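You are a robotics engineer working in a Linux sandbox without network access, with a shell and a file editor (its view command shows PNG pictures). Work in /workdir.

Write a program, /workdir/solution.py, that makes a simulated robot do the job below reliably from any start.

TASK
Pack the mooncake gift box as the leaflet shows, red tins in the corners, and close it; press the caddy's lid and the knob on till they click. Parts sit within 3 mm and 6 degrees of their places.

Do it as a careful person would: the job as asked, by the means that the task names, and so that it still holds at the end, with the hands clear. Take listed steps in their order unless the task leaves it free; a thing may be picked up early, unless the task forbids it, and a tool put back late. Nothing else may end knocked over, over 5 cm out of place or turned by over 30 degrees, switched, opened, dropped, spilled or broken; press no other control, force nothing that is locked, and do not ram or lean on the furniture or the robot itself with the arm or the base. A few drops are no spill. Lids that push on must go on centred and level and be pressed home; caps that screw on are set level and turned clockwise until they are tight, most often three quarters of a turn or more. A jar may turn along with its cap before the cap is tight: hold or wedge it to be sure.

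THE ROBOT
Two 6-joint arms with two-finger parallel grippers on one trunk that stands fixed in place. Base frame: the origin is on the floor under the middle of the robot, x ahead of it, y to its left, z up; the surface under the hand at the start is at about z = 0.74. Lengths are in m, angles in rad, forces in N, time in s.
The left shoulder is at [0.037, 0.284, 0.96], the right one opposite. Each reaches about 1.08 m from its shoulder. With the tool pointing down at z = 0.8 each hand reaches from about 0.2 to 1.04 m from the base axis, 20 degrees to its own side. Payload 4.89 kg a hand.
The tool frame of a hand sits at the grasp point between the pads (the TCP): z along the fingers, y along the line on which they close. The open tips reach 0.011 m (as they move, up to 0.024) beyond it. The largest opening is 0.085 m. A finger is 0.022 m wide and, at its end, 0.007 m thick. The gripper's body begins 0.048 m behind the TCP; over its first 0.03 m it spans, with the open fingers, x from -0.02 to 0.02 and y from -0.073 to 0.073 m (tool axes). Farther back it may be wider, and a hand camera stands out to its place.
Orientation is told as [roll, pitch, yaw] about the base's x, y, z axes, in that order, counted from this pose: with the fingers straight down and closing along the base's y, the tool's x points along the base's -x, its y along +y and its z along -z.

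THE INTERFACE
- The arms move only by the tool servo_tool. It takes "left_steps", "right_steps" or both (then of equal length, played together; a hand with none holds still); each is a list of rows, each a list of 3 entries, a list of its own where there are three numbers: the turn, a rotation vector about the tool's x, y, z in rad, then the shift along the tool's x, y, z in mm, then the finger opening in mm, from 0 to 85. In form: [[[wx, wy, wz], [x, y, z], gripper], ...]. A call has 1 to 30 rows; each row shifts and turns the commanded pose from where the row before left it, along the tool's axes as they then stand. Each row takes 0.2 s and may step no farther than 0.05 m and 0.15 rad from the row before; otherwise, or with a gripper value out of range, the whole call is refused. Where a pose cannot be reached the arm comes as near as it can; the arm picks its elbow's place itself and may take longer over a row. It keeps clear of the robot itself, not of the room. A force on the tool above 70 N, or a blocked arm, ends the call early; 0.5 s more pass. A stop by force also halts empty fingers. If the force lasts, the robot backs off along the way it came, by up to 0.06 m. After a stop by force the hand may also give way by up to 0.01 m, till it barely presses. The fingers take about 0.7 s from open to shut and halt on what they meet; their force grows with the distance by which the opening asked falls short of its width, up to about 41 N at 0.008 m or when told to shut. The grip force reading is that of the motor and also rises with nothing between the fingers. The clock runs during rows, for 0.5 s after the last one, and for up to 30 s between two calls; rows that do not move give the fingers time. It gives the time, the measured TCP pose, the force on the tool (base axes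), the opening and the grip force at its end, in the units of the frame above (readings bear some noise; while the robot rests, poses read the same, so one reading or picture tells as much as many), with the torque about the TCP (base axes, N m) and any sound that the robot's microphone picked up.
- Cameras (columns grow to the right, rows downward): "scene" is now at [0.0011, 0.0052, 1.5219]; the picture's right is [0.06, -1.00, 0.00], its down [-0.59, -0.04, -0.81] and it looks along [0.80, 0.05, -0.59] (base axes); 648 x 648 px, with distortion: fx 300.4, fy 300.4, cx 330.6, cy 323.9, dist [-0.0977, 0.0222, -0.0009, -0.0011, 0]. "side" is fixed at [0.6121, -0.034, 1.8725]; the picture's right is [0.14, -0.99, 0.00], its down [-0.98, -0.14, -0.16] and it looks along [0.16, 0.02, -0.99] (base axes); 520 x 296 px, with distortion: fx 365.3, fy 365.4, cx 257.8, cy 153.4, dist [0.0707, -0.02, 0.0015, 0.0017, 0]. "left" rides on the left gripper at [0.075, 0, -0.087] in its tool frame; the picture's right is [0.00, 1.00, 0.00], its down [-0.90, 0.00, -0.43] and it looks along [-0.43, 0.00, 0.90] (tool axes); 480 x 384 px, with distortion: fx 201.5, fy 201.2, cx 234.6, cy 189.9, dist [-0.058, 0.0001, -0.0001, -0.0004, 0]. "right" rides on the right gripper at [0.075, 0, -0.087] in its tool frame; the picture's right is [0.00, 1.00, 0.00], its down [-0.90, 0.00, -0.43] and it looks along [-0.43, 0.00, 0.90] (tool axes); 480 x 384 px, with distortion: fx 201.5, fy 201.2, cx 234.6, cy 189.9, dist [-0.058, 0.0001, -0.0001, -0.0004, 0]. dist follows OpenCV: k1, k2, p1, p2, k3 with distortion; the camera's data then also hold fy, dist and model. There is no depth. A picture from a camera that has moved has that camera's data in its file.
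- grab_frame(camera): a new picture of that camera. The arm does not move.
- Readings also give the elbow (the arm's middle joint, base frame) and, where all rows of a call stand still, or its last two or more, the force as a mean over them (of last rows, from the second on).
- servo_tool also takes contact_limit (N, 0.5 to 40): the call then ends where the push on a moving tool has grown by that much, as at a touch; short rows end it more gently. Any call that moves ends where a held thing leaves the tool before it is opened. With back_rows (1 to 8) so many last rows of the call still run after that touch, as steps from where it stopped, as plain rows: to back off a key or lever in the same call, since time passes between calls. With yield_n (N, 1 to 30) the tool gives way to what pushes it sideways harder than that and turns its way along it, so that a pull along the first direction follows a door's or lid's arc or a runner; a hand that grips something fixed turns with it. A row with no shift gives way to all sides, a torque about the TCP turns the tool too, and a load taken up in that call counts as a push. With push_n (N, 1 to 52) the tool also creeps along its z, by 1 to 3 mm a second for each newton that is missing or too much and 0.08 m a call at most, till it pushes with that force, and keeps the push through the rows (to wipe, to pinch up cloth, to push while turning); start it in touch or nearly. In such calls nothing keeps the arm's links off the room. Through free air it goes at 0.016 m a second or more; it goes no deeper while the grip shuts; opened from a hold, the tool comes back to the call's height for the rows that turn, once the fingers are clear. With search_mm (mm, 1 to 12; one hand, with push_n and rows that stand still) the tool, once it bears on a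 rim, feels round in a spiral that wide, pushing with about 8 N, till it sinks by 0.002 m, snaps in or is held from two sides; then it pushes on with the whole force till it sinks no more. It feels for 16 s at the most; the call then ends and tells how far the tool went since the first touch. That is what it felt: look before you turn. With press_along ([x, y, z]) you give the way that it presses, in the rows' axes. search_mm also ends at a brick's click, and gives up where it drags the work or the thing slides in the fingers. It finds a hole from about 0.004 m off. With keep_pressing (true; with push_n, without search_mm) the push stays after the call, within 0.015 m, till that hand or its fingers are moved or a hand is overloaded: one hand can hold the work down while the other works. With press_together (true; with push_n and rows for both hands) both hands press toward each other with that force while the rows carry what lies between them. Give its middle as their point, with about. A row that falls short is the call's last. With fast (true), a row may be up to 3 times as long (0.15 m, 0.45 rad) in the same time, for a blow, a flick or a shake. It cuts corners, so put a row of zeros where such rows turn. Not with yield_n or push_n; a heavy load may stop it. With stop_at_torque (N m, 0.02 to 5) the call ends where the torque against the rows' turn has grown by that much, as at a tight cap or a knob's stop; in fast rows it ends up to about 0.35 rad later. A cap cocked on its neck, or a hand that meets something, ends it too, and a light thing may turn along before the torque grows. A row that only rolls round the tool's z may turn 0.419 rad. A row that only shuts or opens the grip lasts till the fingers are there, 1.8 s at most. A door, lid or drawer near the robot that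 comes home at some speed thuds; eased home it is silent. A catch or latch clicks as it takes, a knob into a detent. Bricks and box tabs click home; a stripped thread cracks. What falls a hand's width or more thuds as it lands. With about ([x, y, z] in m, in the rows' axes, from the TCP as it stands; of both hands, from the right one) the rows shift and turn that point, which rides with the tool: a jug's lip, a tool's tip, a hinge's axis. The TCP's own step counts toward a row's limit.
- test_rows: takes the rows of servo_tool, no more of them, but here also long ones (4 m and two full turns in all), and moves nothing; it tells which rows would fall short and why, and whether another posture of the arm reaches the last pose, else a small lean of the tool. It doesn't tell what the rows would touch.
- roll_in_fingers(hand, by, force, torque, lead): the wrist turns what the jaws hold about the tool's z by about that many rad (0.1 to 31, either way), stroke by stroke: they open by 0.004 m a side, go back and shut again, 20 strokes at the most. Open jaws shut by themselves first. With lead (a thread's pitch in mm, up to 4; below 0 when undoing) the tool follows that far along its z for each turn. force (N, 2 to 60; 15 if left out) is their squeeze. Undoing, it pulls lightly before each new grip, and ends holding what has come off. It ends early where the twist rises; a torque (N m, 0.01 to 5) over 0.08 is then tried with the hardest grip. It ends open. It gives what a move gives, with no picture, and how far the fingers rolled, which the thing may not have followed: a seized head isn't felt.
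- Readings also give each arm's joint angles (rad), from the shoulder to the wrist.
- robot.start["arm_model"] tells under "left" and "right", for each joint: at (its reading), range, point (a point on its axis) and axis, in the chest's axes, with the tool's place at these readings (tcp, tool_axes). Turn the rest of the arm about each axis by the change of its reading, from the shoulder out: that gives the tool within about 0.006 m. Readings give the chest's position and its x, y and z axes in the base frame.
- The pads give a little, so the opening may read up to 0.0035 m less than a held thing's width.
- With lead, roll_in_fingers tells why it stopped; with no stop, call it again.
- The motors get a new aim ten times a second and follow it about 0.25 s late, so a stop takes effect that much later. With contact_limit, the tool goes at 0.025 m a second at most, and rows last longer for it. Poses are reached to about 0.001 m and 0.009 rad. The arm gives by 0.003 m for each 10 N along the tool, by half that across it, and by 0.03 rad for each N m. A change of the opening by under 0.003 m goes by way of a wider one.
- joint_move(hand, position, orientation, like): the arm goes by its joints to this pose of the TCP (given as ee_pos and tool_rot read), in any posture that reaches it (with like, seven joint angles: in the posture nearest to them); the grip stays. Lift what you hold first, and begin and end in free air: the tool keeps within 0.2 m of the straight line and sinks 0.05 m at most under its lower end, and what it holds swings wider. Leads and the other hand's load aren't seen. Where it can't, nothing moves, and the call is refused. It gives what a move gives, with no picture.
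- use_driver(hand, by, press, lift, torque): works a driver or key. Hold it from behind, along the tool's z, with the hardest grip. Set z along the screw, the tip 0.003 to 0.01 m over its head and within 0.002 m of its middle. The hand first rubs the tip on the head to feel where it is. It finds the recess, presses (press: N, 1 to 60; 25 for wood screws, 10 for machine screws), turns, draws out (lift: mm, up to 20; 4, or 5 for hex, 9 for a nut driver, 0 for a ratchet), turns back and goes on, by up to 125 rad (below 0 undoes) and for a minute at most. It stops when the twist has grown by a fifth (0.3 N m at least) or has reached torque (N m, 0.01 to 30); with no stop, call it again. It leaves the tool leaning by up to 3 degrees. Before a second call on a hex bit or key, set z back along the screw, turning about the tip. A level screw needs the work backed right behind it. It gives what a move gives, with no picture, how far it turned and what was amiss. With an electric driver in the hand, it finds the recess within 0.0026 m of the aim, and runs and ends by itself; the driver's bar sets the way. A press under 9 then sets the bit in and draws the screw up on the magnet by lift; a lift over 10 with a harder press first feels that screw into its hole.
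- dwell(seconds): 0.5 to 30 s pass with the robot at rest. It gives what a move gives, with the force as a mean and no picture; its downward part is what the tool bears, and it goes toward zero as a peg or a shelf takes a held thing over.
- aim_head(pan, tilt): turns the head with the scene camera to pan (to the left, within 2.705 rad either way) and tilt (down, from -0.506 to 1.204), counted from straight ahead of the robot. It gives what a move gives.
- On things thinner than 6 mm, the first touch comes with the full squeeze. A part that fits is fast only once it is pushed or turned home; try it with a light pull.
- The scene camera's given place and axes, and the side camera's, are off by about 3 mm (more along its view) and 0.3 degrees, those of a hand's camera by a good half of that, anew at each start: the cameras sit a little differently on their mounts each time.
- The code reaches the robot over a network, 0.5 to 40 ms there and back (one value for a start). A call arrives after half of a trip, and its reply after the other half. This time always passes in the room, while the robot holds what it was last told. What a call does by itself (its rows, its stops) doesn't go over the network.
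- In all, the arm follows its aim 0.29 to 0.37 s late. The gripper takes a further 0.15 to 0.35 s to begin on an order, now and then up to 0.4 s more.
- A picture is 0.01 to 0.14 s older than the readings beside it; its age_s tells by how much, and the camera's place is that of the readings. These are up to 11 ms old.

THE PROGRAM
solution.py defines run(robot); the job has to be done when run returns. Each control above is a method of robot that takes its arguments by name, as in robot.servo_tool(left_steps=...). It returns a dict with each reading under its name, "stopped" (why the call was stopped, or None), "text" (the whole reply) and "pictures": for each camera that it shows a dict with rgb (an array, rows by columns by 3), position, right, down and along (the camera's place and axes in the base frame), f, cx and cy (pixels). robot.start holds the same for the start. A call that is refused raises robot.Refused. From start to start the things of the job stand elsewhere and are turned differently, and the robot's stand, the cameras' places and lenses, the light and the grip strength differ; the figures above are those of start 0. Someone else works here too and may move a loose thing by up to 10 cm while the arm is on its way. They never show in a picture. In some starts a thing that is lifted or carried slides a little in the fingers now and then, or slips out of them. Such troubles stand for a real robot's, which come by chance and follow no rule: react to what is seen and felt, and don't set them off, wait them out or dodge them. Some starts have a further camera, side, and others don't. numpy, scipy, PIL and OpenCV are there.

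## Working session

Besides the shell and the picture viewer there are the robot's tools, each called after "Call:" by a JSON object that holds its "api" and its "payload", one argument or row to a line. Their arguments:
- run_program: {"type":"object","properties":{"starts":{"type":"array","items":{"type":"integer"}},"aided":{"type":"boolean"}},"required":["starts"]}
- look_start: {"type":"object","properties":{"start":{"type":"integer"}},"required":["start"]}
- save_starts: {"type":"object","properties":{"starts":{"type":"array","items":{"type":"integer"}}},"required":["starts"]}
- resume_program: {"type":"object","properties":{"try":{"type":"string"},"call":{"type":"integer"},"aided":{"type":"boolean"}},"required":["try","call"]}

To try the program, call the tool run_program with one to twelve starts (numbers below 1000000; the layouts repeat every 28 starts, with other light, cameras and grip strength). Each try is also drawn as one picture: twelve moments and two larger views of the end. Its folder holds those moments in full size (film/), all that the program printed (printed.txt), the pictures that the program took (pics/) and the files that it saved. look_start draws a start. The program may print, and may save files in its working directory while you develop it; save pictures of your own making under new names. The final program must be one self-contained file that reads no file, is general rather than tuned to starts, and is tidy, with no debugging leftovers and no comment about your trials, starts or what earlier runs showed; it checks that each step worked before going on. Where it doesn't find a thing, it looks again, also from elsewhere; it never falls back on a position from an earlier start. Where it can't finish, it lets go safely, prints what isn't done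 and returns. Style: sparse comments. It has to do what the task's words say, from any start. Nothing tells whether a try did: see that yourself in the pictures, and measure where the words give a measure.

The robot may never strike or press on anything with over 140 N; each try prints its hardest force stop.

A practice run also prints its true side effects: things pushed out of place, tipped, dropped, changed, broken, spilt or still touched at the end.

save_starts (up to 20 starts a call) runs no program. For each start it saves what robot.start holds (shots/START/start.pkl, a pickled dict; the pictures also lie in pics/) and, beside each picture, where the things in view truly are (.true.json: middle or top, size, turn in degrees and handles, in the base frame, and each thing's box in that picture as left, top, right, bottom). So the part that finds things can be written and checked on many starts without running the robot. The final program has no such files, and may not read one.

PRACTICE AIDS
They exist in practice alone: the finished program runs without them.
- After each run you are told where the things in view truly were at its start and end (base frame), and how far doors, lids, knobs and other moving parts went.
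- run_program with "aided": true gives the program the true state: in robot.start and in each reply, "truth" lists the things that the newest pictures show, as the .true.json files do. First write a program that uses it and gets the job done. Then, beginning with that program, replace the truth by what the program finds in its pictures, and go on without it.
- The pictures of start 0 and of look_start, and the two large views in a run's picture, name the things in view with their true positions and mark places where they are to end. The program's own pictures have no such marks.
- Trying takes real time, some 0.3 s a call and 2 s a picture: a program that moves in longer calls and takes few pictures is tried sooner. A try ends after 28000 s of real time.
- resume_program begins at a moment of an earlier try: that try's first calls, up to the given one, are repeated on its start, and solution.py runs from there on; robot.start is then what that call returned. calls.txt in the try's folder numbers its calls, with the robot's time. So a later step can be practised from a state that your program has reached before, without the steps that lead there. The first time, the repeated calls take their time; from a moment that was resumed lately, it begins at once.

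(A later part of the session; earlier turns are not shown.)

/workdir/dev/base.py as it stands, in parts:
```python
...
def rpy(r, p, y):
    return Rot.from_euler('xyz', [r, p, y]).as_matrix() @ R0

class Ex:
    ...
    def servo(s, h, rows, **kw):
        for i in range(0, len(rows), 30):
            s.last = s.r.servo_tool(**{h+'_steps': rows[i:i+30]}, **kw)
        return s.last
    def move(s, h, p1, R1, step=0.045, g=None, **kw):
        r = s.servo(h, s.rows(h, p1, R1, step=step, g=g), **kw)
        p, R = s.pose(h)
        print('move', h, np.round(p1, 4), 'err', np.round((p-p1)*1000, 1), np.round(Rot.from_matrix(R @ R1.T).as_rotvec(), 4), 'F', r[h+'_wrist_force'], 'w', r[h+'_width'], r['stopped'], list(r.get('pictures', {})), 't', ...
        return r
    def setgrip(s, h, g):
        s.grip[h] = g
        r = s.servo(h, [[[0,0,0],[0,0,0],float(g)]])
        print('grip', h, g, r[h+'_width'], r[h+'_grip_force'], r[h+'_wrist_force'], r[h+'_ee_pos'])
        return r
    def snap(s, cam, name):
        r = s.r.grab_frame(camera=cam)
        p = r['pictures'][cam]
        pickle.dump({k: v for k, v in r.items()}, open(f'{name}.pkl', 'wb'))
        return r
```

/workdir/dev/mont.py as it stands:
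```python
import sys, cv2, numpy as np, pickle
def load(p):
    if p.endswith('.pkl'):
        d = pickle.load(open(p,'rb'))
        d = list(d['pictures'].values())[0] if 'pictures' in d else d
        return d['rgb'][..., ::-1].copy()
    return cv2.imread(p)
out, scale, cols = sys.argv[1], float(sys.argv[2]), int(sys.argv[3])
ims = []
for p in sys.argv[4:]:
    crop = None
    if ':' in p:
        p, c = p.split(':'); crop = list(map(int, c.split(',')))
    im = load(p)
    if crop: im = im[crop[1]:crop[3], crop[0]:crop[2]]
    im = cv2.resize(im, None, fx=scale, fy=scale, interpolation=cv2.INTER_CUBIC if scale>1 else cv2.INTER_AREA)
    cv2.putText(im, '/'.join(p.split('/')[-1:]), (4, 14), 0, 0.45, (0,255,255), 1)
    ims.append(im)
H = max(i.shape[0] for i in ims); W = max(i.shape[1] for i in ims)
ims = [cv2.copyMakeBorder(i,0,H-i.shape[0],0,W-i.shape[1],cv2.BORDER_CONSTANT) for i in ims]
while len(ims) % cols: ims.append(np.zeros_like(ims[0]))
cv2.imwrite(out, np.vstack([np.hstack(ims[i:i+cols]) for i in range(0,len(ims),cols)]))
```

View /workdir/pics/m.png

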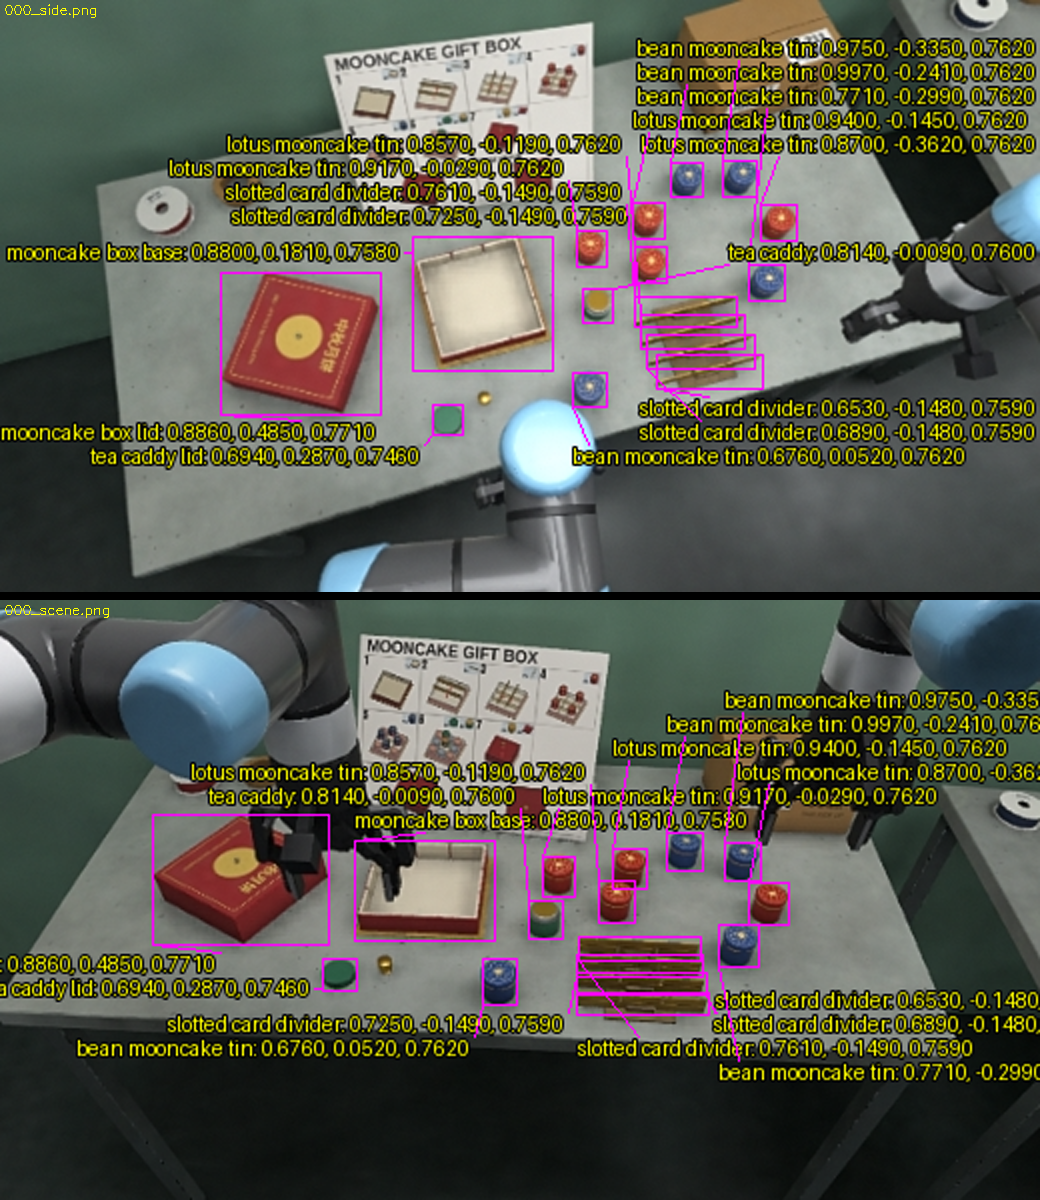

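View /workdir/pics/m2.png

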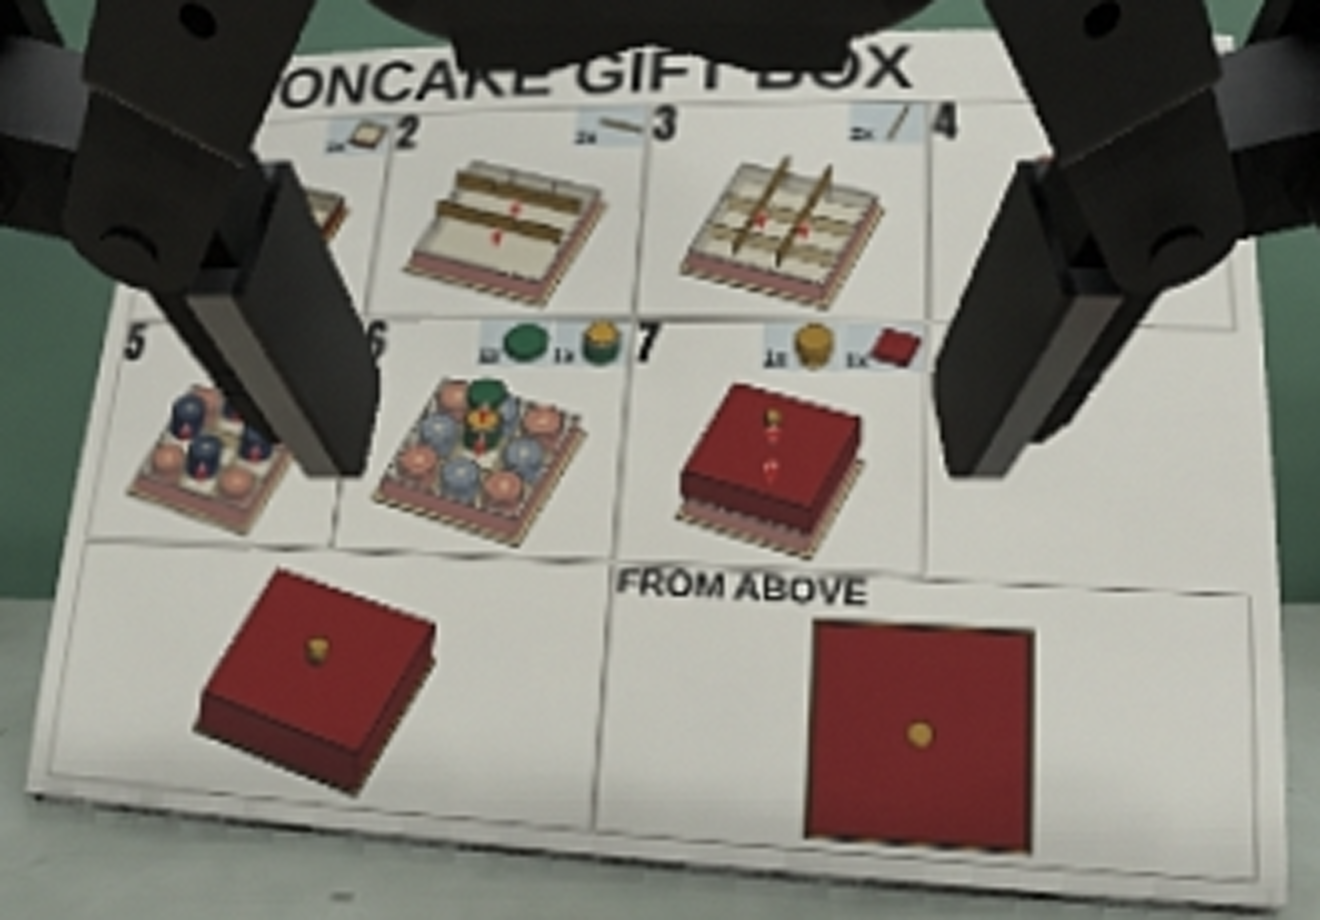

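```bash
cd /workdir; cat > dev/ortho.py <<'EOF'
import pickle, cv2, numpy as np, sys
def project(p, P):
    d = P - p['position']
    x = d@p['right']; y = d@p['down']; z = d@p['along']
    x = x/z; y = y/z
    k1,k2,p1,p2,k3 = p['dist']; r2 = x*x+y*y
    s = 1+k1*r2+k2*r2*r2+k3*r2**3
    xd = x*s+2*p1*x*y+p2*(r2+2*x*x); yd = y*s+p1*(r2+2*y*y)+2*p2*x*y
    return np.stack([p['f']*xd+p['cx'], p['fy']*yd+p['cy']],-1)
def ortho(p, z, x0,x1,y0,y1, res):
    X,Y = np.meshgrid(np.arange(x1,x0,-res), np.arange(y1,y0,-res), indexing='ij')
    uv = project(p, np.stack([X,Y,np.full_like(X,z)],-1)).astype(np.float32)
    return cv2.remap(p['rgb'], uv[...,0], uv[...,1], cv2.INTER_CUBIC)
if __name__=='__main__':
    ims=[]
    res=0.0026
    for s in range(14):
        d=pickle.load(open(f'shots/{s}/start.pkl','rb'))
        im=ortho(d['pictures']['side'],0.775,0.5,1.25,-0.65,0.8,res)[...,::-1].copy()
        px=lambda x,y:(int((0.8-y)/res),int((1.25-x)/res))
        for sy in (1,-1): cv2.circle(im,px(0.06,0.42*sy),int(0.92/res),(0,255,255),1)
        for x in np.arange(0.6,1.21,0.1):
            for y in np.arange(-0.6,0.8,0.1): cv2.circle(im,px(x,y),1,(255,0,255) if abs(y)>0.01 else (0,0,0),-1)
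        cv2.putText(im,str(s),(5,25),0,0.8,(0,255,255),2); ims.append(im)
    ims.append(np.zeros_like(ims[0]))
    cv2.imwrite('pics/m.png',np.vstack([np.hstack(ims[i*3:i*3+3]) for i in range(5)]))
EOF
python3 dev/ortho.py
```

```text
(no output)
```

View /workdir/pics/m.png

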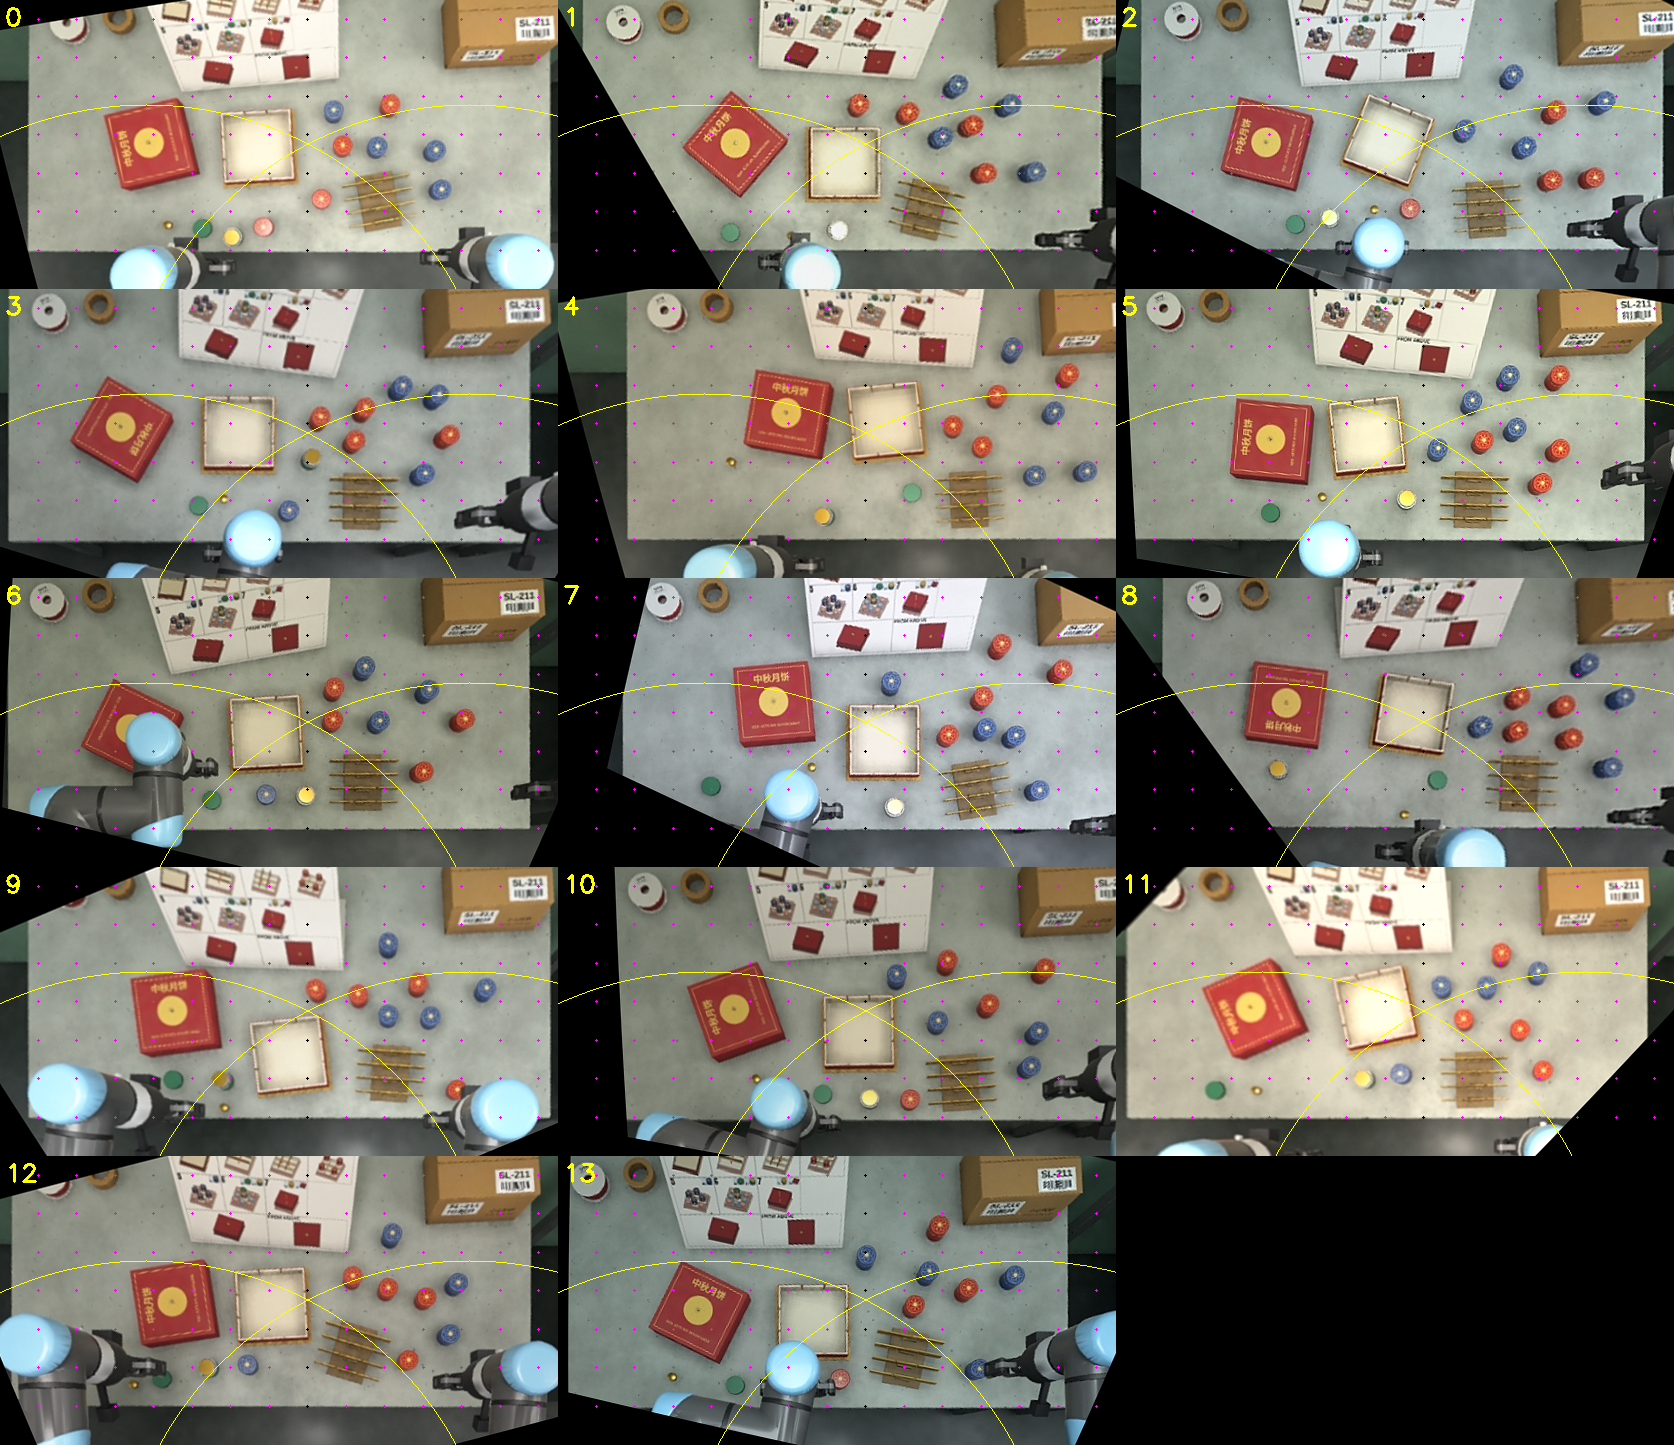

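```bash
cd /workdir; cat > dev/ex2.py <<'EOF'
def run(robot):
    e = Ex(robot)
    Z = [[0,0,0],[0,0,0],85.]
    def show(tag, h='left'):
        r = e.last
        print(tag, r[h+'_ee_pos'], r[h+'_tool_rot'], r[h+'_joint angles'], r[h+'_wrist_force'], r['time_s'], r['stopped'])
    e.move('left', [0.70, 0.45, 0.90], rpy(0, 0, 0)); show('m')
    for i in range(3):
        e.servo('left', [Z]); show('zero')
    e.last = robot.dwell(seconds=1); show('dwell')
    for i in range(6):
        e.servo('left', [[[0,0,0],[0.3,0,0],85.]]); show('x+.3')
    for i in range(6):
        e.servo('left', [[[0,0,0],[0,0.3,0],85.]]); show('y+.3')
    for i in range(6):
        e.servo('left', [[[0,0,0],[0,0,0.3],85.]]); show('z+.3')
    for i in range(6):
        e.servo('left', [[[0,0,0.002],[0,0,0],85.]]); show('rz+.002')
    for i in range(4):
        e.move('left', [0.72, 0.43, 0.88], rpy(0, 0, 0.3))
    for g in (85., 60., 50., 20., 2., 0.):
        e.move('left', [0.68, 0.47, 0.775], rpy(0, 0, 0), g=g)
        e.setgrip('left', g)
        r = e.servo('left', [[[0,0,0],[0,0,2],g]]*15, contact_limit=3); show('touch %g' % g); print(r['left_width'])
        if g == 85: print(r['text'])
        e.last = robot.dwell(seconds=0.5); show('  dwell')
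        e.servo('left', [[[0,0,0],[0,0,-10],g]]); show('  up')
    e.move('left', [0.68, 0.47, 0.90], rpy(0, 0, 0), g=85)
    for x in (0.90, 0.94, 0.96, 0.97, 0.975, 0.98):
        for k in range(2):
            e.move('left', [x, 0.40, 0.86], rpy(0, 0, 0)); show('  far')
    e.move('left', [0.88, 0.181, 0.87], rpy(0, 0, 0))
    for i, yaw in enumerate((0, -1.2, 1.2)):
        e.move('left', [0.88, 0.181, 0.87], rpy(0, 0, yaw)); e.snap('left', 'b%d' % i)
    e.move('left', [0.90, 0.21, 0.805], rpy(0, 0, 0)); e.snap('left', 'b3')
    e.move('left', [0.85, 0.21, 0.805], rpy(0, 0, 0)); e.snap('left', 'b4')
    e.move('left', [0.87, 0.21, 0.80], rpy(0, -0.5, 0)); e.snap('left', 'b5')
    e.move('left', [0.87, 0.21, 0.87], rpy(0, 0, 0))
    e.move('left', [0.886, 0.485, 0.87], rpy(0, 0, 0))
    e.move('left', [0.90, 0.485, 0.815], rpy(0, -0.6, 0)); e.snap('left', 'b6')
    e.move('left', [0.88, 0.485, 0.87], rpy(0, 0, 0))
    e.move('left', [0.71, 0.21, 0.87], rpy(0, 0, 0))
    e.move('left', [0.725, 0.225, 0.77], rpy(0, -0.65, 0)); e.snap('left', 'b7')
    e.move('left', [0.70, 0.287, 0.80], rpy(0, -0.65, 0))
    e.move('left', [0.715, 0.287, 0.77], rpy(0, -0.65, 0)); e.snap('left', 'b8')
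    e.move('left', [0.6, 0.35, 0.95], rpy(0, 0, 0))
    e.move('right', [0.80, -0.01, 0.90], rpy(0, 0, 0))
    e.move('right', [0.825, -0.009, 0.80], rpy(0, -0.6, 0)); e.snap('right', 'b9')
    e.move('right', [0.78, -0.01, 0.90], rpy(0, -0.6, 0))
    e.move('right', [0.65, -0.148, 0.90], rpy(0, -0.6, 0))
    e.move('right', [0.67, -0.148, 0.80], rpy(0, -0.7, 0)); e.snap('right', 'b10')
    e.move('right', [0.66, -0.09, 0.795], rpy(0, -0.7, 0)); e.snap('right', 'b11')
EOF
cat dev/base.py dev/ex2.py > solution.py
```

```text
(no output)
```

Call:
{"api": "run_program", "payload": {
  "starts": [3],
  "aided": true
}}

```text
start 3: the program ran to its end; ended at 117 s after 110 calls; force stops 0; side effects: none; picture: runs/005_start3/film.png
truly, at the start (base frame, m): mooncake box base middle [0.88, 0.181, 0.758], turned 180.0 degrees; slotted card divider middle [0.653, -0.148, 0.759], turned -91.0 degrees; slotted card divider middle [0.689, -0.148, 0.759], turned -91.0 degrees; slotted card divider middle [0.725, -0.149, 0.759], turned -91.0 degrees; slotted card divider middle [0.761, -0.149, 0.759], turned -91.0 degrees; lotus mooncake tin middle [0.917, -0.029, 0.762], turned -127.0 degrees; lotus mooncake tin middle [0.87, -0.362, 0.762], turned 47.0 degrees; lotus mooncake tin middle [0.857, -0.119, 0.762], turned -22.0 degrees; lotus mooncake tin middle [0.94, -0.145, 0.762], turned 12.0 degrees; bean mooncake tin middle [0.676, 0.052, 0.762], turned -29.0 degrees; bean mooncake tin middle [0.771, -0.299, 0.762], turned -132.0 degrees; bean mooncake tin middle [0.997, -0.241, 0.762], turned 114.0 degrees; bean mooncake tin middle [0.975, -0.335, 0.762], turned -139.0 degrees; tea caddy middle [0.814, -0.009, 0.76], turned -108.0 degrees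; mooncake box lid middle [0.886, 0.485, 0.771], turned 150.0 degrees; tea caddy lid middle [0.694, 0.287, 0.746], turned -65.0 degrees
truly, at the end (base frame, m): mooncake box base middle [0.88, 0.181, 0.758], turned 180.0 degrees; slotted card divider middle [0.653, -0.148, 0.759], turned -91.0 degrees; slotted card divider middle [0.689, -0.148, 0.759], turned -91.0 degrees; slotted card divider middle [0.725, -0.149, 0.759], turned -91.0 degrees; slotted card divider middle [0.761, -0.149, 0.759], turned -91.0 degrees; lotus mooncake tin middle [0.917, -0.029, 0.762], turned -127.0 degrees; lotus mooncake tin middle [0.87, -0.362, 0.762], turned 47.0 degrees; lotus mooncake tin middle [0.857, -0.119, 0.762], turned -22.0 degrees; lotus mooncake tin middle [0.94, -0.145, 0.762], turned 12.0 degrees; bean mooncake tin middle [0.676, 0.052, 0.762], turned -29.0 degrees; bean mooncake tin middle [0.771, -0.299, 0.762], turned -132.0 degrees; bean mooncake tin middle [0.997, -0.241, 0.762], turned 114.0 degrees; bean mooncake tin middle [0.975, -0.335, 0.762], turned -139.0 degrees; tea caddy middle [0.814, -0.009, 0.76], turned -108.0 degrees; mooncake box lid middle [0.904, 0.542, 0.771], turned 150.0 degrees; tea caddy lid middle [0.694, 0.287, 0.746], turned -65.0 degrees
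None [] t 80.5
move left [0.88  0.181 0.87 ] err [-0.4 -0.5 -0.9] [ 0.002 -0.    -0.004] F [0.1, 0.0, 0.0] w 0.0848 None [] t 81.3
move left [0.88  0.181 0.87 ] err [ 0.4 -0.8  0.3] [-0.0037  0.0039  0.003 ] F [-0.5, 0.0, 0.2] w 0.0848 None [] t 83.7
move left [0.88  0.181 0.87 ] err [ 0.9 -0.8  0.5] [-0.0011 -0.0028  0.001 ] F [0.3, 0.0, 0.2] w 0.0848 None [] t 87.9
move left [0.9   0.21  0.805] err [-0.3  0.3  0. ] [ 0.002  0.002 -0.   ] F [-0.2, -0.6, 0.2] w 0.0848 None [] t 90.3
move left [0.85  0.21  0.805] err [-0.9 -0.6  0.3] [-0.    -0.003 -0.001] F [-0.6, 0.4, 0.4] w 0.0848 None [] t 91.3
move left [0.87 0.21 0.8 ] err [ 0.9  0.9 -0.3] [ 0.0035  0.004  -0.0011] F [0.0, 0.0, 0.3] w 0.0848 None [] t 92.7
move left [0.87 0.21 0.87] err [-0.3 -0.1 -0.6] [-0.003 -0.002 -0.   ] F [0.2, 0.0, 0.0] w 0.0848 None [] t 94.2
move left [0.886 0.485 0.87 ] err [ 0.1 -0.3 -0.3] [-0.005 -0.002 -0.   ] F [-0.4, 0.3, 0.2] w 0.0848 None [] t 96.2
move left [0.9   0.485 0.815] err [-0.4  0.6  1.1] [0.0041 0.003  0.0008] F [0.0, 0.1, 0.4] w 0.0848 None [] t 97.9
move left [0.88  0.485 0.87 ] err [-0.3 -0.5 -0.5] [ 0.002 -0.005  0.   ] F [0.0, 0.2, -0.8] w 0.0848 None [] t 99.6
move left [0.71 0.21 0.87] err [ 0.3  0.3 -0.3] [0.002 0.    0.   ] F [0.9, 0.2, -0.3] w 0.0848 None [] t 101.8
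move left [0.725 0.225 0.77 ] err [-1.  -0.4  1.2] [-0.0056  0.01   -0.0002] F [-0.1, 0.1, -0.5] w 0.0848 None [] t 103.4
move left [0.7   0.287 0.8  ] err [0.2 0.  0.4] [ 0.004 -0.005 -0.002] F [-0.4, 0.8, -0.2] w 0.0848 None [] t 104.4
move left [0.715 0.287 0.77 ] err [ 0.4 -0.3  0.8] [-0.004 -0.005 -0.001] F [0.1, 0.4, -0.4] w 0.0848 None [] t 105.2
move left [0.6  0.35 0.95] err [-0.3  0.3 -1.4] [-0.     0.002  0.003] F [0.0, 0.3, -0.3] w 0.0848 None [] t 106.8
move right [ 0.8  -0.01  0.9 ] err [ 0.  -0.4  0. ] [ 0.     0.    -0.002] F [0.2, 0.2, -0.1] w 0.0853 None [] t 110.0
move right [ 0.825 -0.009  0.8  ] err [0.  0.5 0.8] [ 0.    -0.001  0.   ] F [-0.2, -0.3, -0.8] w 0.0853 None [] t 112.5
move right [ 0.78 -0.01  0.9 ] err [ 0.6 -0.6 -0.4] [ 0.    -0.001  0.   ] F [0.3, 0.0, -0.1] w 0.0853 None [] t 113.7
move right [ 0.65  -0.148  0.9  ] err [-0.5  0.9 -1.3] [ 0.0033 -0.004   0.0023] F [0.3, 0.6, 0.1] w 0.0853 None [] t 115.2
move right [ 0.67  -0.148  0.8  ] err [-0.7 -1.3  1.2] [-0.0031  0.005  -0.0016] F [-1.3, 0.2, 0.3] w 0.0853 None [] t 116.4
move right [ 0.66  -0.09   0.795] err [ 0.6  0.7 -0.7] [-0.0038 -0.002  -0.0012] F [-0.3, 0.5, 0.5] w 0.0853 None [] t 117.4
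```

```bash
cd /workdir; head -c 14000 runs/005_start3/printed.txt | cut -c1-200 | head -120; f=runs/005_start3; python3 dev/mont.py pics/m.png 1.7 2 $f/b3.pkl $f/b4.pkl $f/b5.pkl $f/b6.pkl;  python3 dev/mont.py pics/m2.png 2.5 2 $f/b7.pkl:80,100,400,300 $f/b8.pkl:80,100,400,300 $f/b9.pkl:80,100,400,300 $f/b10.pkl:80,100,400,300 $f/b11.pkl:80,100,400,300
```

```text
move left [0.7  0.45 0.9 ] err [0.2 1.1 0. ] [-0.003  0.002 -0.002] F [0.1, -0.1, 0.1] w 0.0851 None [] t 2.3
m [0.7002, 0.4511, 0.9] [-0.003, 0.002, -0.002] [-0.26, 0.461, 0.0, 1.641, 2.098, 1.569, -0.262] [0.1, -0.1, 0.1] 2.3 None
zero [0.6999, 0.4506, 0.8998] [0.0, 0.0, 0.0] [-0.258, 0.459, 0.0, 1.644, 2.103, 1.571, -0.26] [0.2, -0.2, -1.0] 3.0 None
zero [0.6999, 0.4506, 0.8999] [0.0, 0.0, 0.0] [-0.258, 0.459, 0.0, 1.644, 2.103, 1.571, -0.26] [-0.1, 0.6, 0.1] 3.8 None
zero [0.6999, 0.4506, 0.8998] [0.0, 0.0, 0.0] [-0.258, 0.459, 0.0, 1.644, 2.103, 1.571, -0.26] [-0.6, 0.8, -0.3] 4.6 None
dwell [0.6999, 0.4506, 0.8998] [0.0, 0.0, 0.0] [-0.258, 0.459, 0.0, 1.644, 2.103, 1.571, -0.26] [0.0, -0.1, 0.2] 6.1 None
x+.3 [0.6999, 0.4506, 0.8998] [0.0, 0.0, 0.0] [-0.258, 0.459, 0.0, 1.644, 2.103, 1.571, -0.26] [-0.1, -0.5, -0.8] 6.9 None
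x+.3 [0.6999, 0.4506, 0.8998] [0.0, 0.0, 0.0] [-0.258, 0.459, 0.0, 1.644, 2.103, 1.571, -0.26] [-0.5, -0.6, 0.4] 7.7 None
x+.3 [0.6989, 0.4507, 0.8998] [0.0, 0.0, 0.0] [-0.258, 0.457, 0.0, 1.648, 2.105, 1.571, -0.26] [-0.1, 0.0, 0.8] 8.5 None
x+.3 [0.6989, 0.4507, 0.8999] [0.0, 0.0, 0.0] [-0.258, 0.457, 0.0, 1.646, 2.105, 1.571, -0.26] [0.1, -1.0, 1.1] 9.3 None
x+.3 [0.6989, 0.4507, 0.8998] [0.0, 0.0, 0.0] [-0.258, 0.457, 0.0, 1.646, 2.105, 1.571, -0.26] [-0.2, 0.3, -1.6] 10.1 None
x+.3 [0.6989, 0.4507, 0.8999] [0.0, 0.0, 0.0] [-0.258, 0.457, 0.0, 1.646, 2.105, 1.571, -0.26] [-0.3, 0.4, 0.5] 10.8 None
y+.3 [0.6989, 0.4507, 0.8999] [0.0, 0.0, 0.0] [-0.258, 0.457, 0.0, 1.646, 2.105, 1.571, -0.26] [-1.1, -0.2, 0.2] 11.6 None
y+.3 [0.6989, 0.4507, 0.8999] [0.0, 0.0, 0.0] [-0.258, 0.457, 0.0, 1.646, 2.105, 1.571, -0.26] [0.5, 0.3, 0.0] 12.4 None
y+.3 [0.6987, 0.4517, 0.9] [0.0, 0.0, 0.0] [-0.26, 0.457, 0.0, 1.646, 2.105, 1.571, -0.262] [0.4, 0.8, 0.1] 13.2 None
y+.3 [0.6987, 0.4516, 0.9001] [0.0, 0.0, 0.0] [-0.26, 0.457, 0.0, 1.646, 2.105, 1.571, -0.262] [-0.2, -0.5, -0.9] 14.0 None
y+.3 [0.6987, 0.4516, 0.9001] [0.0, 0.0, 0.0] [-0.26, 0.457, 0.0, 1.646, 2.105, 1.571, -0.262] [0.2, 0.0, -0.4] 14.8 None
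y+.3 [0.6987, 0.4524, 0.8999] [0.0, 0.0, 0.0] [-0.262, 0.457, 0.0, 1.646, 2.105, 1.571, -0.264] [-0.2, 0.1, -0.3] 15.6 None
z+.3 [0.6987, 0.4524, 0.8999] [0.0, 0.0, 0.0] [-0.262, 0.457, 0.0, 1.646, 2.105, 1.571, -0.264] [0.1, -1.1, 0.3] 16.4 None
z+.3 [0.6987, 0.4524, 0.8999] [0.0, 0.0, 0.0] [-0.262, 0.457, 0.0, 1.646, 2.105, 1.571, -0.264] [-0.4, -0.3, -0.3] 17.1 None
z+.3 [0.6987, 0.4524, 0.8999] [0.0, 0.0, 0.0] [-0.262, 0.457, 0.0, 1.646, 2.105, 1.571, -0.264] [0.2, -0.7, -0.4] 17.9 None
z+.3 [0.6988, 0.4524, 0.8988] [0.0, 0.0, 0.0] [-0.262, 0.459, 0.0, 1.648, 2.107, 1.571, -0.264] [-0.9, 0.6, 0.1] 18.7 None
z+.3 [0.6988, 0.4524, 0.8989] [0.0, 0.0, 0.0] [-0.262, 0.459, 0.0, 1.648, 2.107, 1.571, -0.264] [0.9, -0.6, 0.1] 19.5 None
z+.3 [0.6988, 0.4524, 0.8989] [0.0, 0.0, 0.0] [-0.262, 0.459, 0.0, 1.648, 2.107, 1.571, -0.264] [0.1, 0.3, -1.1] 20.3 None
rz+.002 [0.6988, 0.4524, 0.8989] [0.0, 0.0, 0.0] [-0.262, 0.459, 0.0, 1.648, 2.107, 1.571, -0.264] [0.5, 0.7, 0.4] 21.1 None
rz+.002 [0.6988, 0.4524, 0.8989] [0.0, 0.0, 0.0] [-0.262, 0.459, 0.0, 1.648, 2.107, 1.571, -0.264] [-1.0, -0.5, 0.9] 21.9 None
rz+.002 [0.6988, 0.4524, 0.8989] [0.0, 0.0, 0.0] [-0.262, 0.459, 0.0, 1.648, 2.107, 1.571, -0.264] [0.0, -0.3, -0.7] 22.6 None
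rz+.002 [0.6987, 0.4524, 0.8979] [0.0, 0.0, -0.009] [-0.262, 0.461, 0.0, 1.649, 2.108, 1.571, -0.272] [0.2, 0.5, 0.0] 23.4 None
rz+.002 [0.6987, 0.4524, 0.8979] [0.0, 0.0, -0.009] [-0.262, 0.461, 0.0, 1.649, 2.108, 1.571, -0.272] [0.0, -0.6, 0.8] 24.2 None
rz+.002 [0.6987, 0.4524, 0.8979] [0.0, 0.0, -0.009] [-0.262, 0.461, 0.0, 1.649, 2.108, 1.571, -0.272] [0.0, -0.4, -1.0] 25.0 None
move left [0.72 0.43 0.88] err [-0.4  0.4  0.7] [ 0.0013  0.0025 -0.003 ] F [0.3, 0.8, 0.4] w 0.0851 None [] t 26.2
move left [0.72 0.43 0.88] err [ 0.2 -0.6 -0.2] [ 0.0004  0.0022 -0.005 ] F [-0.8, -0.4, -0.1] w 0.0851 None [] t 27.0
move left [0.72 0.43 0.88] err [ 0.4  0.4 -0.2] [ 0.0002 -0.0073  0.004 ] F [0.5, -0.3, 0.3] w 0.0851 None [] t 27.8
move left [0.72 0.43 0.88] err [-0.7 -0.4 -0.1] [0.0013 0.0025 0.004 ] F [0.4, -0.1, 0.7] w 0.0851 None [] t 28.5
move left [0.68  0.47  0.775] err [ 0.6 -0.1  0.6] [-0.004 -0.002 -0.007] F [-0.6, -0.3, -0.8] w 0.0851 None [] t 29.7
grip left 85.0 0.0851 0.1 [0.0, 0.9, -0.3] [0.6805, 0.4698, 0.7754]
touch 85 [0.6809, 0.47, 0.7507] [0.0, 0.0, -0.005] [-0.297, 0.658, 0.0, 1.798, 2.457, 1.571, -0.302] [1.2, 0.1, 0.4] 34.0 stopped in row 15 (left hand): the force on the tool changed by as much as was
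0.0851
time_s: 34.0
left_ee_pos: [0.6809, 0.47, 0.7507]
left_tool_rot: [0.0, 0.0, -0.005]
left_wrist_force: [1.2, 0.1, 0.4]
left_ft_torque: [0.01, 0.01, -0.02]
left_width: 0.0851
left_grip_force: 0.1
left_joint angles: [-0.297, 0.658, 0.0, 1.798, 2.457, 1.571, -0.302]
left_elbow: [0.3097, 0.4888, 1.2945]
right_ee_pos: [0.5895, -0.2615, 1.0888]
right_tool_rot: [0.0, 0.0, 0.0]
right_wrist_force: [0.9, 0.1, 0.2]
right_ft_torque: [0.0, 0.04, 0.0]
right_width: 0.0853
right_grip_force: 0.1
right_joint angles: [0.045, 0.112, 0.0, 1.59, 1.702, 1.571, 0.047]
right_elbow: [0.1055, -0.4108, 1.3825]
left joints allow a turn about the tool's z of: [2.618, -3.316]
chest position: [-0.0001, -0.0002, 0.96]
chest axes: [[1.0, 0.0, 0.0], [0.0, 1.0, 0.0], [0.0, 0.0, 1.0]]
head pan, tilt: [0.061, 0.913]
stopped in row 15 (left hand): the force on the tool changed by as much as was asked; the commanded pose now lies on the row's line, as far along as the tool got
  dwell [0.6809, 0.47, 0.7507] [-0.002, -0.002, -0.005] [-0.298, 0.658, 0.0, 1.798, 2.457, 1.569, -0.302] [-0.4, 0.6, 0.4] 35.0 None
  up [0.6809, 0.47, 0.7603] [-0.002, -0.002, -0.005] [-0.298, 0.641, 0.0, 1.798, 2.438, 1.569, -0.302] [0.4, -0.5, -0.4] 35.8 None
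move left [0.68  0.47  0.775] err [-0.5 -0.3  0.2] [-0.002 -0.002  0.003] F [-0.2, 0.1, 0.0] w 0.0602 None [] t 37.1
grip left 60.0 0.0602 0.0 [-0.5, 0.8, -0.5] [0.6794, 0.4697, 0.7751]
touch 60 [0.6797, 0.4696, 0.7587] [-0.002, -0.002, 0.003] [-0.298, 0.641, 0.0, 1.801, 2.442, 1.569, -0.293] [0.8, 0.1, 0.7] 40.5 stopped in row 10 (left hand): the force on the tool changed by as much
0.0602
  dwell [0.6797, 0.4696, 0.7588] [-0.002, -0.002, 0.003] [-0.298, 0.641, 0.0, 1.801, 2.442, 1.569, -0.293] [-1.0, 0.2, 0.3] 41.5 None
  up [0.6796, 0.4695, 0.7685] [-0.002, -0.002, 0.003] [-0.298, 0.623, 0.0, 1.798, 2.423, 1.569, -0.295] [0.5, -0.1, -0.5] 42.3 None
move left [0.68  0.47  0.775] err [-0.3 -0.3  0.6] [-0.001  0.007 -0.005] F [-0.2, 0.2, -0.1] w 0.0505 None [] t 43.6
grip left 50.0 0.0505 0.0 [0.3, 0.9, -0.1] [0.6797, 0.4697, 0.7755]
touch 50 [0.6799, 0.4706, 0.761] [-0.001, 0.007, -0.005] [-0.298, 0.639, 0.0, 1.792, 2.426, 1.571, -0.304] [-0.2, -0.1, 1.7] 46.9 stopped in row 10 (left hand): the force on the tool changed by as muc
0.0505
  dwell [0.6799, 0.4706, 0.7611] [-0.001, 0.007, -0.005] [-0.298, 0.639, 0.0, 1.792, 2.426, 1.571, -0.304] [-0.6, 0.7, -0.3] 47.9 None
  up [0.6807, 0.4707, 0.7707] [-0.001, 0.007, -0.005] [-0.298, 0.623, 0.0, 1.787, 2.403, 1.571, -0.304] [0.0, 0.6, -0.5] 48.7 None
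move left [0.68  0.47  0.775] err [-0.9 -0.6  0.1] [-0.002 -0.004  0.003] F [1.0, 0.1, -0.4] w 0.0202 None [] t 50.1
grip left 20.0 0.0202 0.0 [0.0, 0.4, 1.2] [0.6791, 0.4694, 0.7751]
touch 20 [0.6791, 0.4691, 0.7642] [0.0, -0.002, 0.003] [-0.297, 0.63, 0.0, 1.801, 2.433, 1.569, -0.293] [-0.2, 0.0, 0.0] 52.9 stopped in row 8 (left hand): the force on the tool changed by as much as 
0.0202
  dwell [0.6791, 0.4692, 0.7642] [-0.002, -0.004, 0.003] [-0.298, 0.63, 0.0, 1.801, 2.435, 1.569, -0.293] [0.0, -0.1, 0.1] 53.9 None
  up [0.6788, 0.4692, 0.7744] [-0.002, -0.004, 0.003] [-0.298, 0.611, 0.0, 1.799, 2.414, 1.569, -0.293] [-0.3, -0.2, -0.9] 54.7 None
move left [0.68  0.47  0.775] err [ 0.1  0.1 -0.7] [-0.002 -0.004  0.003] F [-0.4, -0.2, -0.7] w 0.0027 None [] t 56.1
grip left 2.0 0.0027 0.0 [-0.7, 0.3, -0.6] [0.6801, 0.4702, 0.7743]
touch 2 [0.6809, 0.4702, 0.7639] [0.0, -0.004, 0.003] [-0.298, 0.634, 0.0, 1.796, 2.431, 1.569, -0.295] [-0.6, -0.7, 1.0] 58.8 stopped in row 7 (left hand): the force on the tool changed by as much as
0.0027
  dwell [0.6809, 0.4702, 0.7639] [-0.002, -0.004, 0.003] [-0.298, 0.634, 0.0, 1.796, 2.433, 1.569, -0.295] [-0.2, -0.7, -0.7] 59.8 None
  up [0.6807, 0.4702, 0.774] [0.0, -0.004, 0.003] [-0.298, 0.614, 0.0, 1.794, 2.412, 1.569, -0.295] [-0.5, -0.3, 0.3] 60.6 None
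move left [0.68  0.47  0.775] err [-0.3  0.3  0.1] [0.007 0.005 0.003] F [-0.1, -0.6, 0.1] w 0.0 None [] t 62.0
grip left 0.0 0.0 19.9 [0.2, 0.6, 0.2] [0.6797, 0.4703, 0.7751]
touch 0 [0.6796, 0.4703, 0.764] [0.007, 0.005, 0.003] [-0.295, 0.634, 0.0, 1.794, 2.424, 1.58, -0.291] [0.8, -0.2, 0.5] 64.8 stopped in row 8 (left hand): the force on the tool changed by as much as w
0.0
  dwell [0.6796, 0.4703, 0.764] [0.007, 0.005, 0.003] [-0.295, 0.634, 0.0, 1.794, 2.424, 1.58, -0.291] [-1.2, -0.8, -0.1] 65.8 None
  up [0.6794, 0.4704, 0.7735] [0.007, 0.005, 0.003] [-0.295, 0.616, 0.0, 1.792, 2.405, 1.58, -0.291] [0.3, -0.2, -0.4] 66.6 None
move left [0.68 0.47 0.9 ] err [0.5 0.4 0.5] [-0.004 -0.002 -0.002] F [0.1, -0.4, -0.2] w 0.0848 None [] t 67.8
move left [0.9  0.4  0.86] err [-0.5 -1.1  0.3] [-0.002  0.003 -0.003] F [-0.3, -1.4, -0.7] w 0.0848 None [] t 69.6
  far [0.8995, 0.3989, 0.8603] [-0.002, 0.003, -0.003] [-0.136, 0.97, 0.0, 0.853, 1.819, 1.569, -0.14] [-0.3, -1.4, -0.7] 69.6 None
move left [0.9  0.4  0.86] err [ 0.   0.5 -0.8] [ 0.003  0.002 -0.004] F [0.2, 1.0, -0.1] w 0.0848 None [] t 70.4
  far [0.9, 0.4005, 0.8592] [0.003, 0.002, -0.004] [-0.136, 0.97, 0.0, 0.857, 1.826, 1.574, -0.14] [0.2, 1.0, -0.1] 70.4 None
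move left [0.94 0.4  0.86] err [-0.2 -0.2 -0.3] [-0.003  0.002  0.005] F [0.1, 0.5, -0.2] w 0.0848 None [] t 71.3
  far [0.9398, 0.3998, 0.8597] [-0.003, 0.002, 0.005] [-0.131, 1.11, 0.0, 0.579, 1.688, 1.567, -0.124] [0.1, 0.5, -0.2] 71.3 None
move left [0.94 0.4  0.86] err [ 0.1 -0.2 -0.1] [ 0.007 -0.007 -0.004] F [0.1, 0.1, 0.2] w 0.0848 None [] t 72.1
  far [0.9401, 0.3998, 0.8599] [0.007, -0.007, -0.004] [-0.129, 1.105, 0.0, 0.593, 1.705, 1.576, -0.131] [0.1, 0.1, 0.2] 72.1 None
move left [0.96 0.4  0.86] err [-0.3 -0.2  0.5] [-0.005  0.002  0.005] F [1.1, -0.8, 0.3] w 0.0848 None [] t 73.0
  far [0.9597, 0.3998, 0.8605] [-0.005, 0.002, 0.005] [-0.129, 1.213, 0.0, 0.37, 1.581, 1.566, -0.124] [1.1, -0.8, 0.3] 73.0 None
move left [0.96 0.4  0.86] err [ 0.4  0.  -0.1] [ 0.003  0.003 -0.003] F [0.6, 1.5, 0.8] w 0.0848 None [] t 73.8
  far [0.9604, 0.4, 0.8599] [0.003, 0.003, -0.003] [-0.126, 1.222, 0.0, 0.356, 1.576, 1.574, -0.131] [0.6, 1.5, 0.8] 73.8 None
move left [0.97 0.4  0.86] err [-0.9  0.4 -0.1] [-0.005  0.002  0.005] F [-0.9, 0.6, -0.3] w 0.0848 None [] t 74.5
  far [0.9691, 0.4004, 0.8599] [-0.005, 0.002, 0.005] [-0.127, 1.292, 0.0, 0.216, 1.506, 1.566, -0.122] [-0.9, 0.6, -0.3] 74.5 None
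move left [0.97 0.4  0.86] err [0.2 0.4 0.2] [ 0.003 -0.007 -0.003] F [-0.5, 0.4, -0.1] w 0.0848 None [] t 75.3
  far [0.9702, 0.4004, 0.8602] [0.003, -0.007, -0.003] [-0.126, 1.281, 0.0, 0.237, 1.525, 1.574, -0.129] [-0.5, 0.4, -0.1] 75.3 None
move left [0.975 0.4   0.86 ] err [-0.1 -0.6 -0.4] [ 0.003 -0.003 -0.004] F [-0.6, 0.1, -0.1] w 0.0848 None [] t 76.1
  far [0.9749, 0.3994, 0.8596] [0.003, -0.003, -0.004] [-0.124, 1.363, 0.0, 0.068, 1.436, 1.574, -0.127] [-0.6, 0.1, -0.1] 76.1 None
move left [0.975 0.4   0.86 ] err [-1.   0.9 -0.2] [-0.005 -0.002  0.005] F [-0.7, 0.0, 0.7] w 0.0848 None [] t 77.1
  far [0.974, 0.4009, 0.8598] [-0.005, -0.002, 0.005] [-0.127, 1.36, 0.0, 0.077, 1.436, 1.566, -0.122] [-0.7, 0.0, 0.7] 77.1 None
move left [0.98 0.4  0.86] err [-5.9  0.7 -0.1] [-0.005 -0.002  0.005] F [-0.3, 0.1, -0.4] w 0.0848 None [] t 77.9
  far [0.9741, 0.4007, 0.8599] [-0.005, -0.002, 0.005] [-0.127, 1.36, 0.0, 0.077, 1.438, 1.566, -0.122] [-0.3, 0.1, -0.4] 77.9 None
move left [0.98 0.4  0.86] err [-4.9  0.6  0.1] [-0.005 -0.003  0.005] F [0.7, 0.1, 0.1] w 0.0848 None [] t 78.6
  far [0.9751, 0.4006, 0.8601] [-0.005, -0.003, 0.005] [-0.127, 1.375, 0.0, 0.045, 1.424, 1.566, -0.122] [0.7, 0.1, 0.1] 78.6 None
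move left [0.88  0.181 0.87 ] err [-1.4  1.5 -0.5] [ 0.006 -0.002 -0.003] F [0.1, -0.1, 0.1] w 0.0848 None [] t 80.5
move left [0.88  0.181 0.87 ] err [-0.4 -0.5 -0.9] [ 0.002 -0.    -0.004] F [0.1, 0.0, 0.0] w 0.0848 None [] t 81.3
move left [0.88  0.181 0.87 ] err [ 0.4 -0.8  0.3] [-0.0037  0.0039  0.003 ] F [-0.5, 0.0, 0.2] w 0.0848 None [] t 83.7
```

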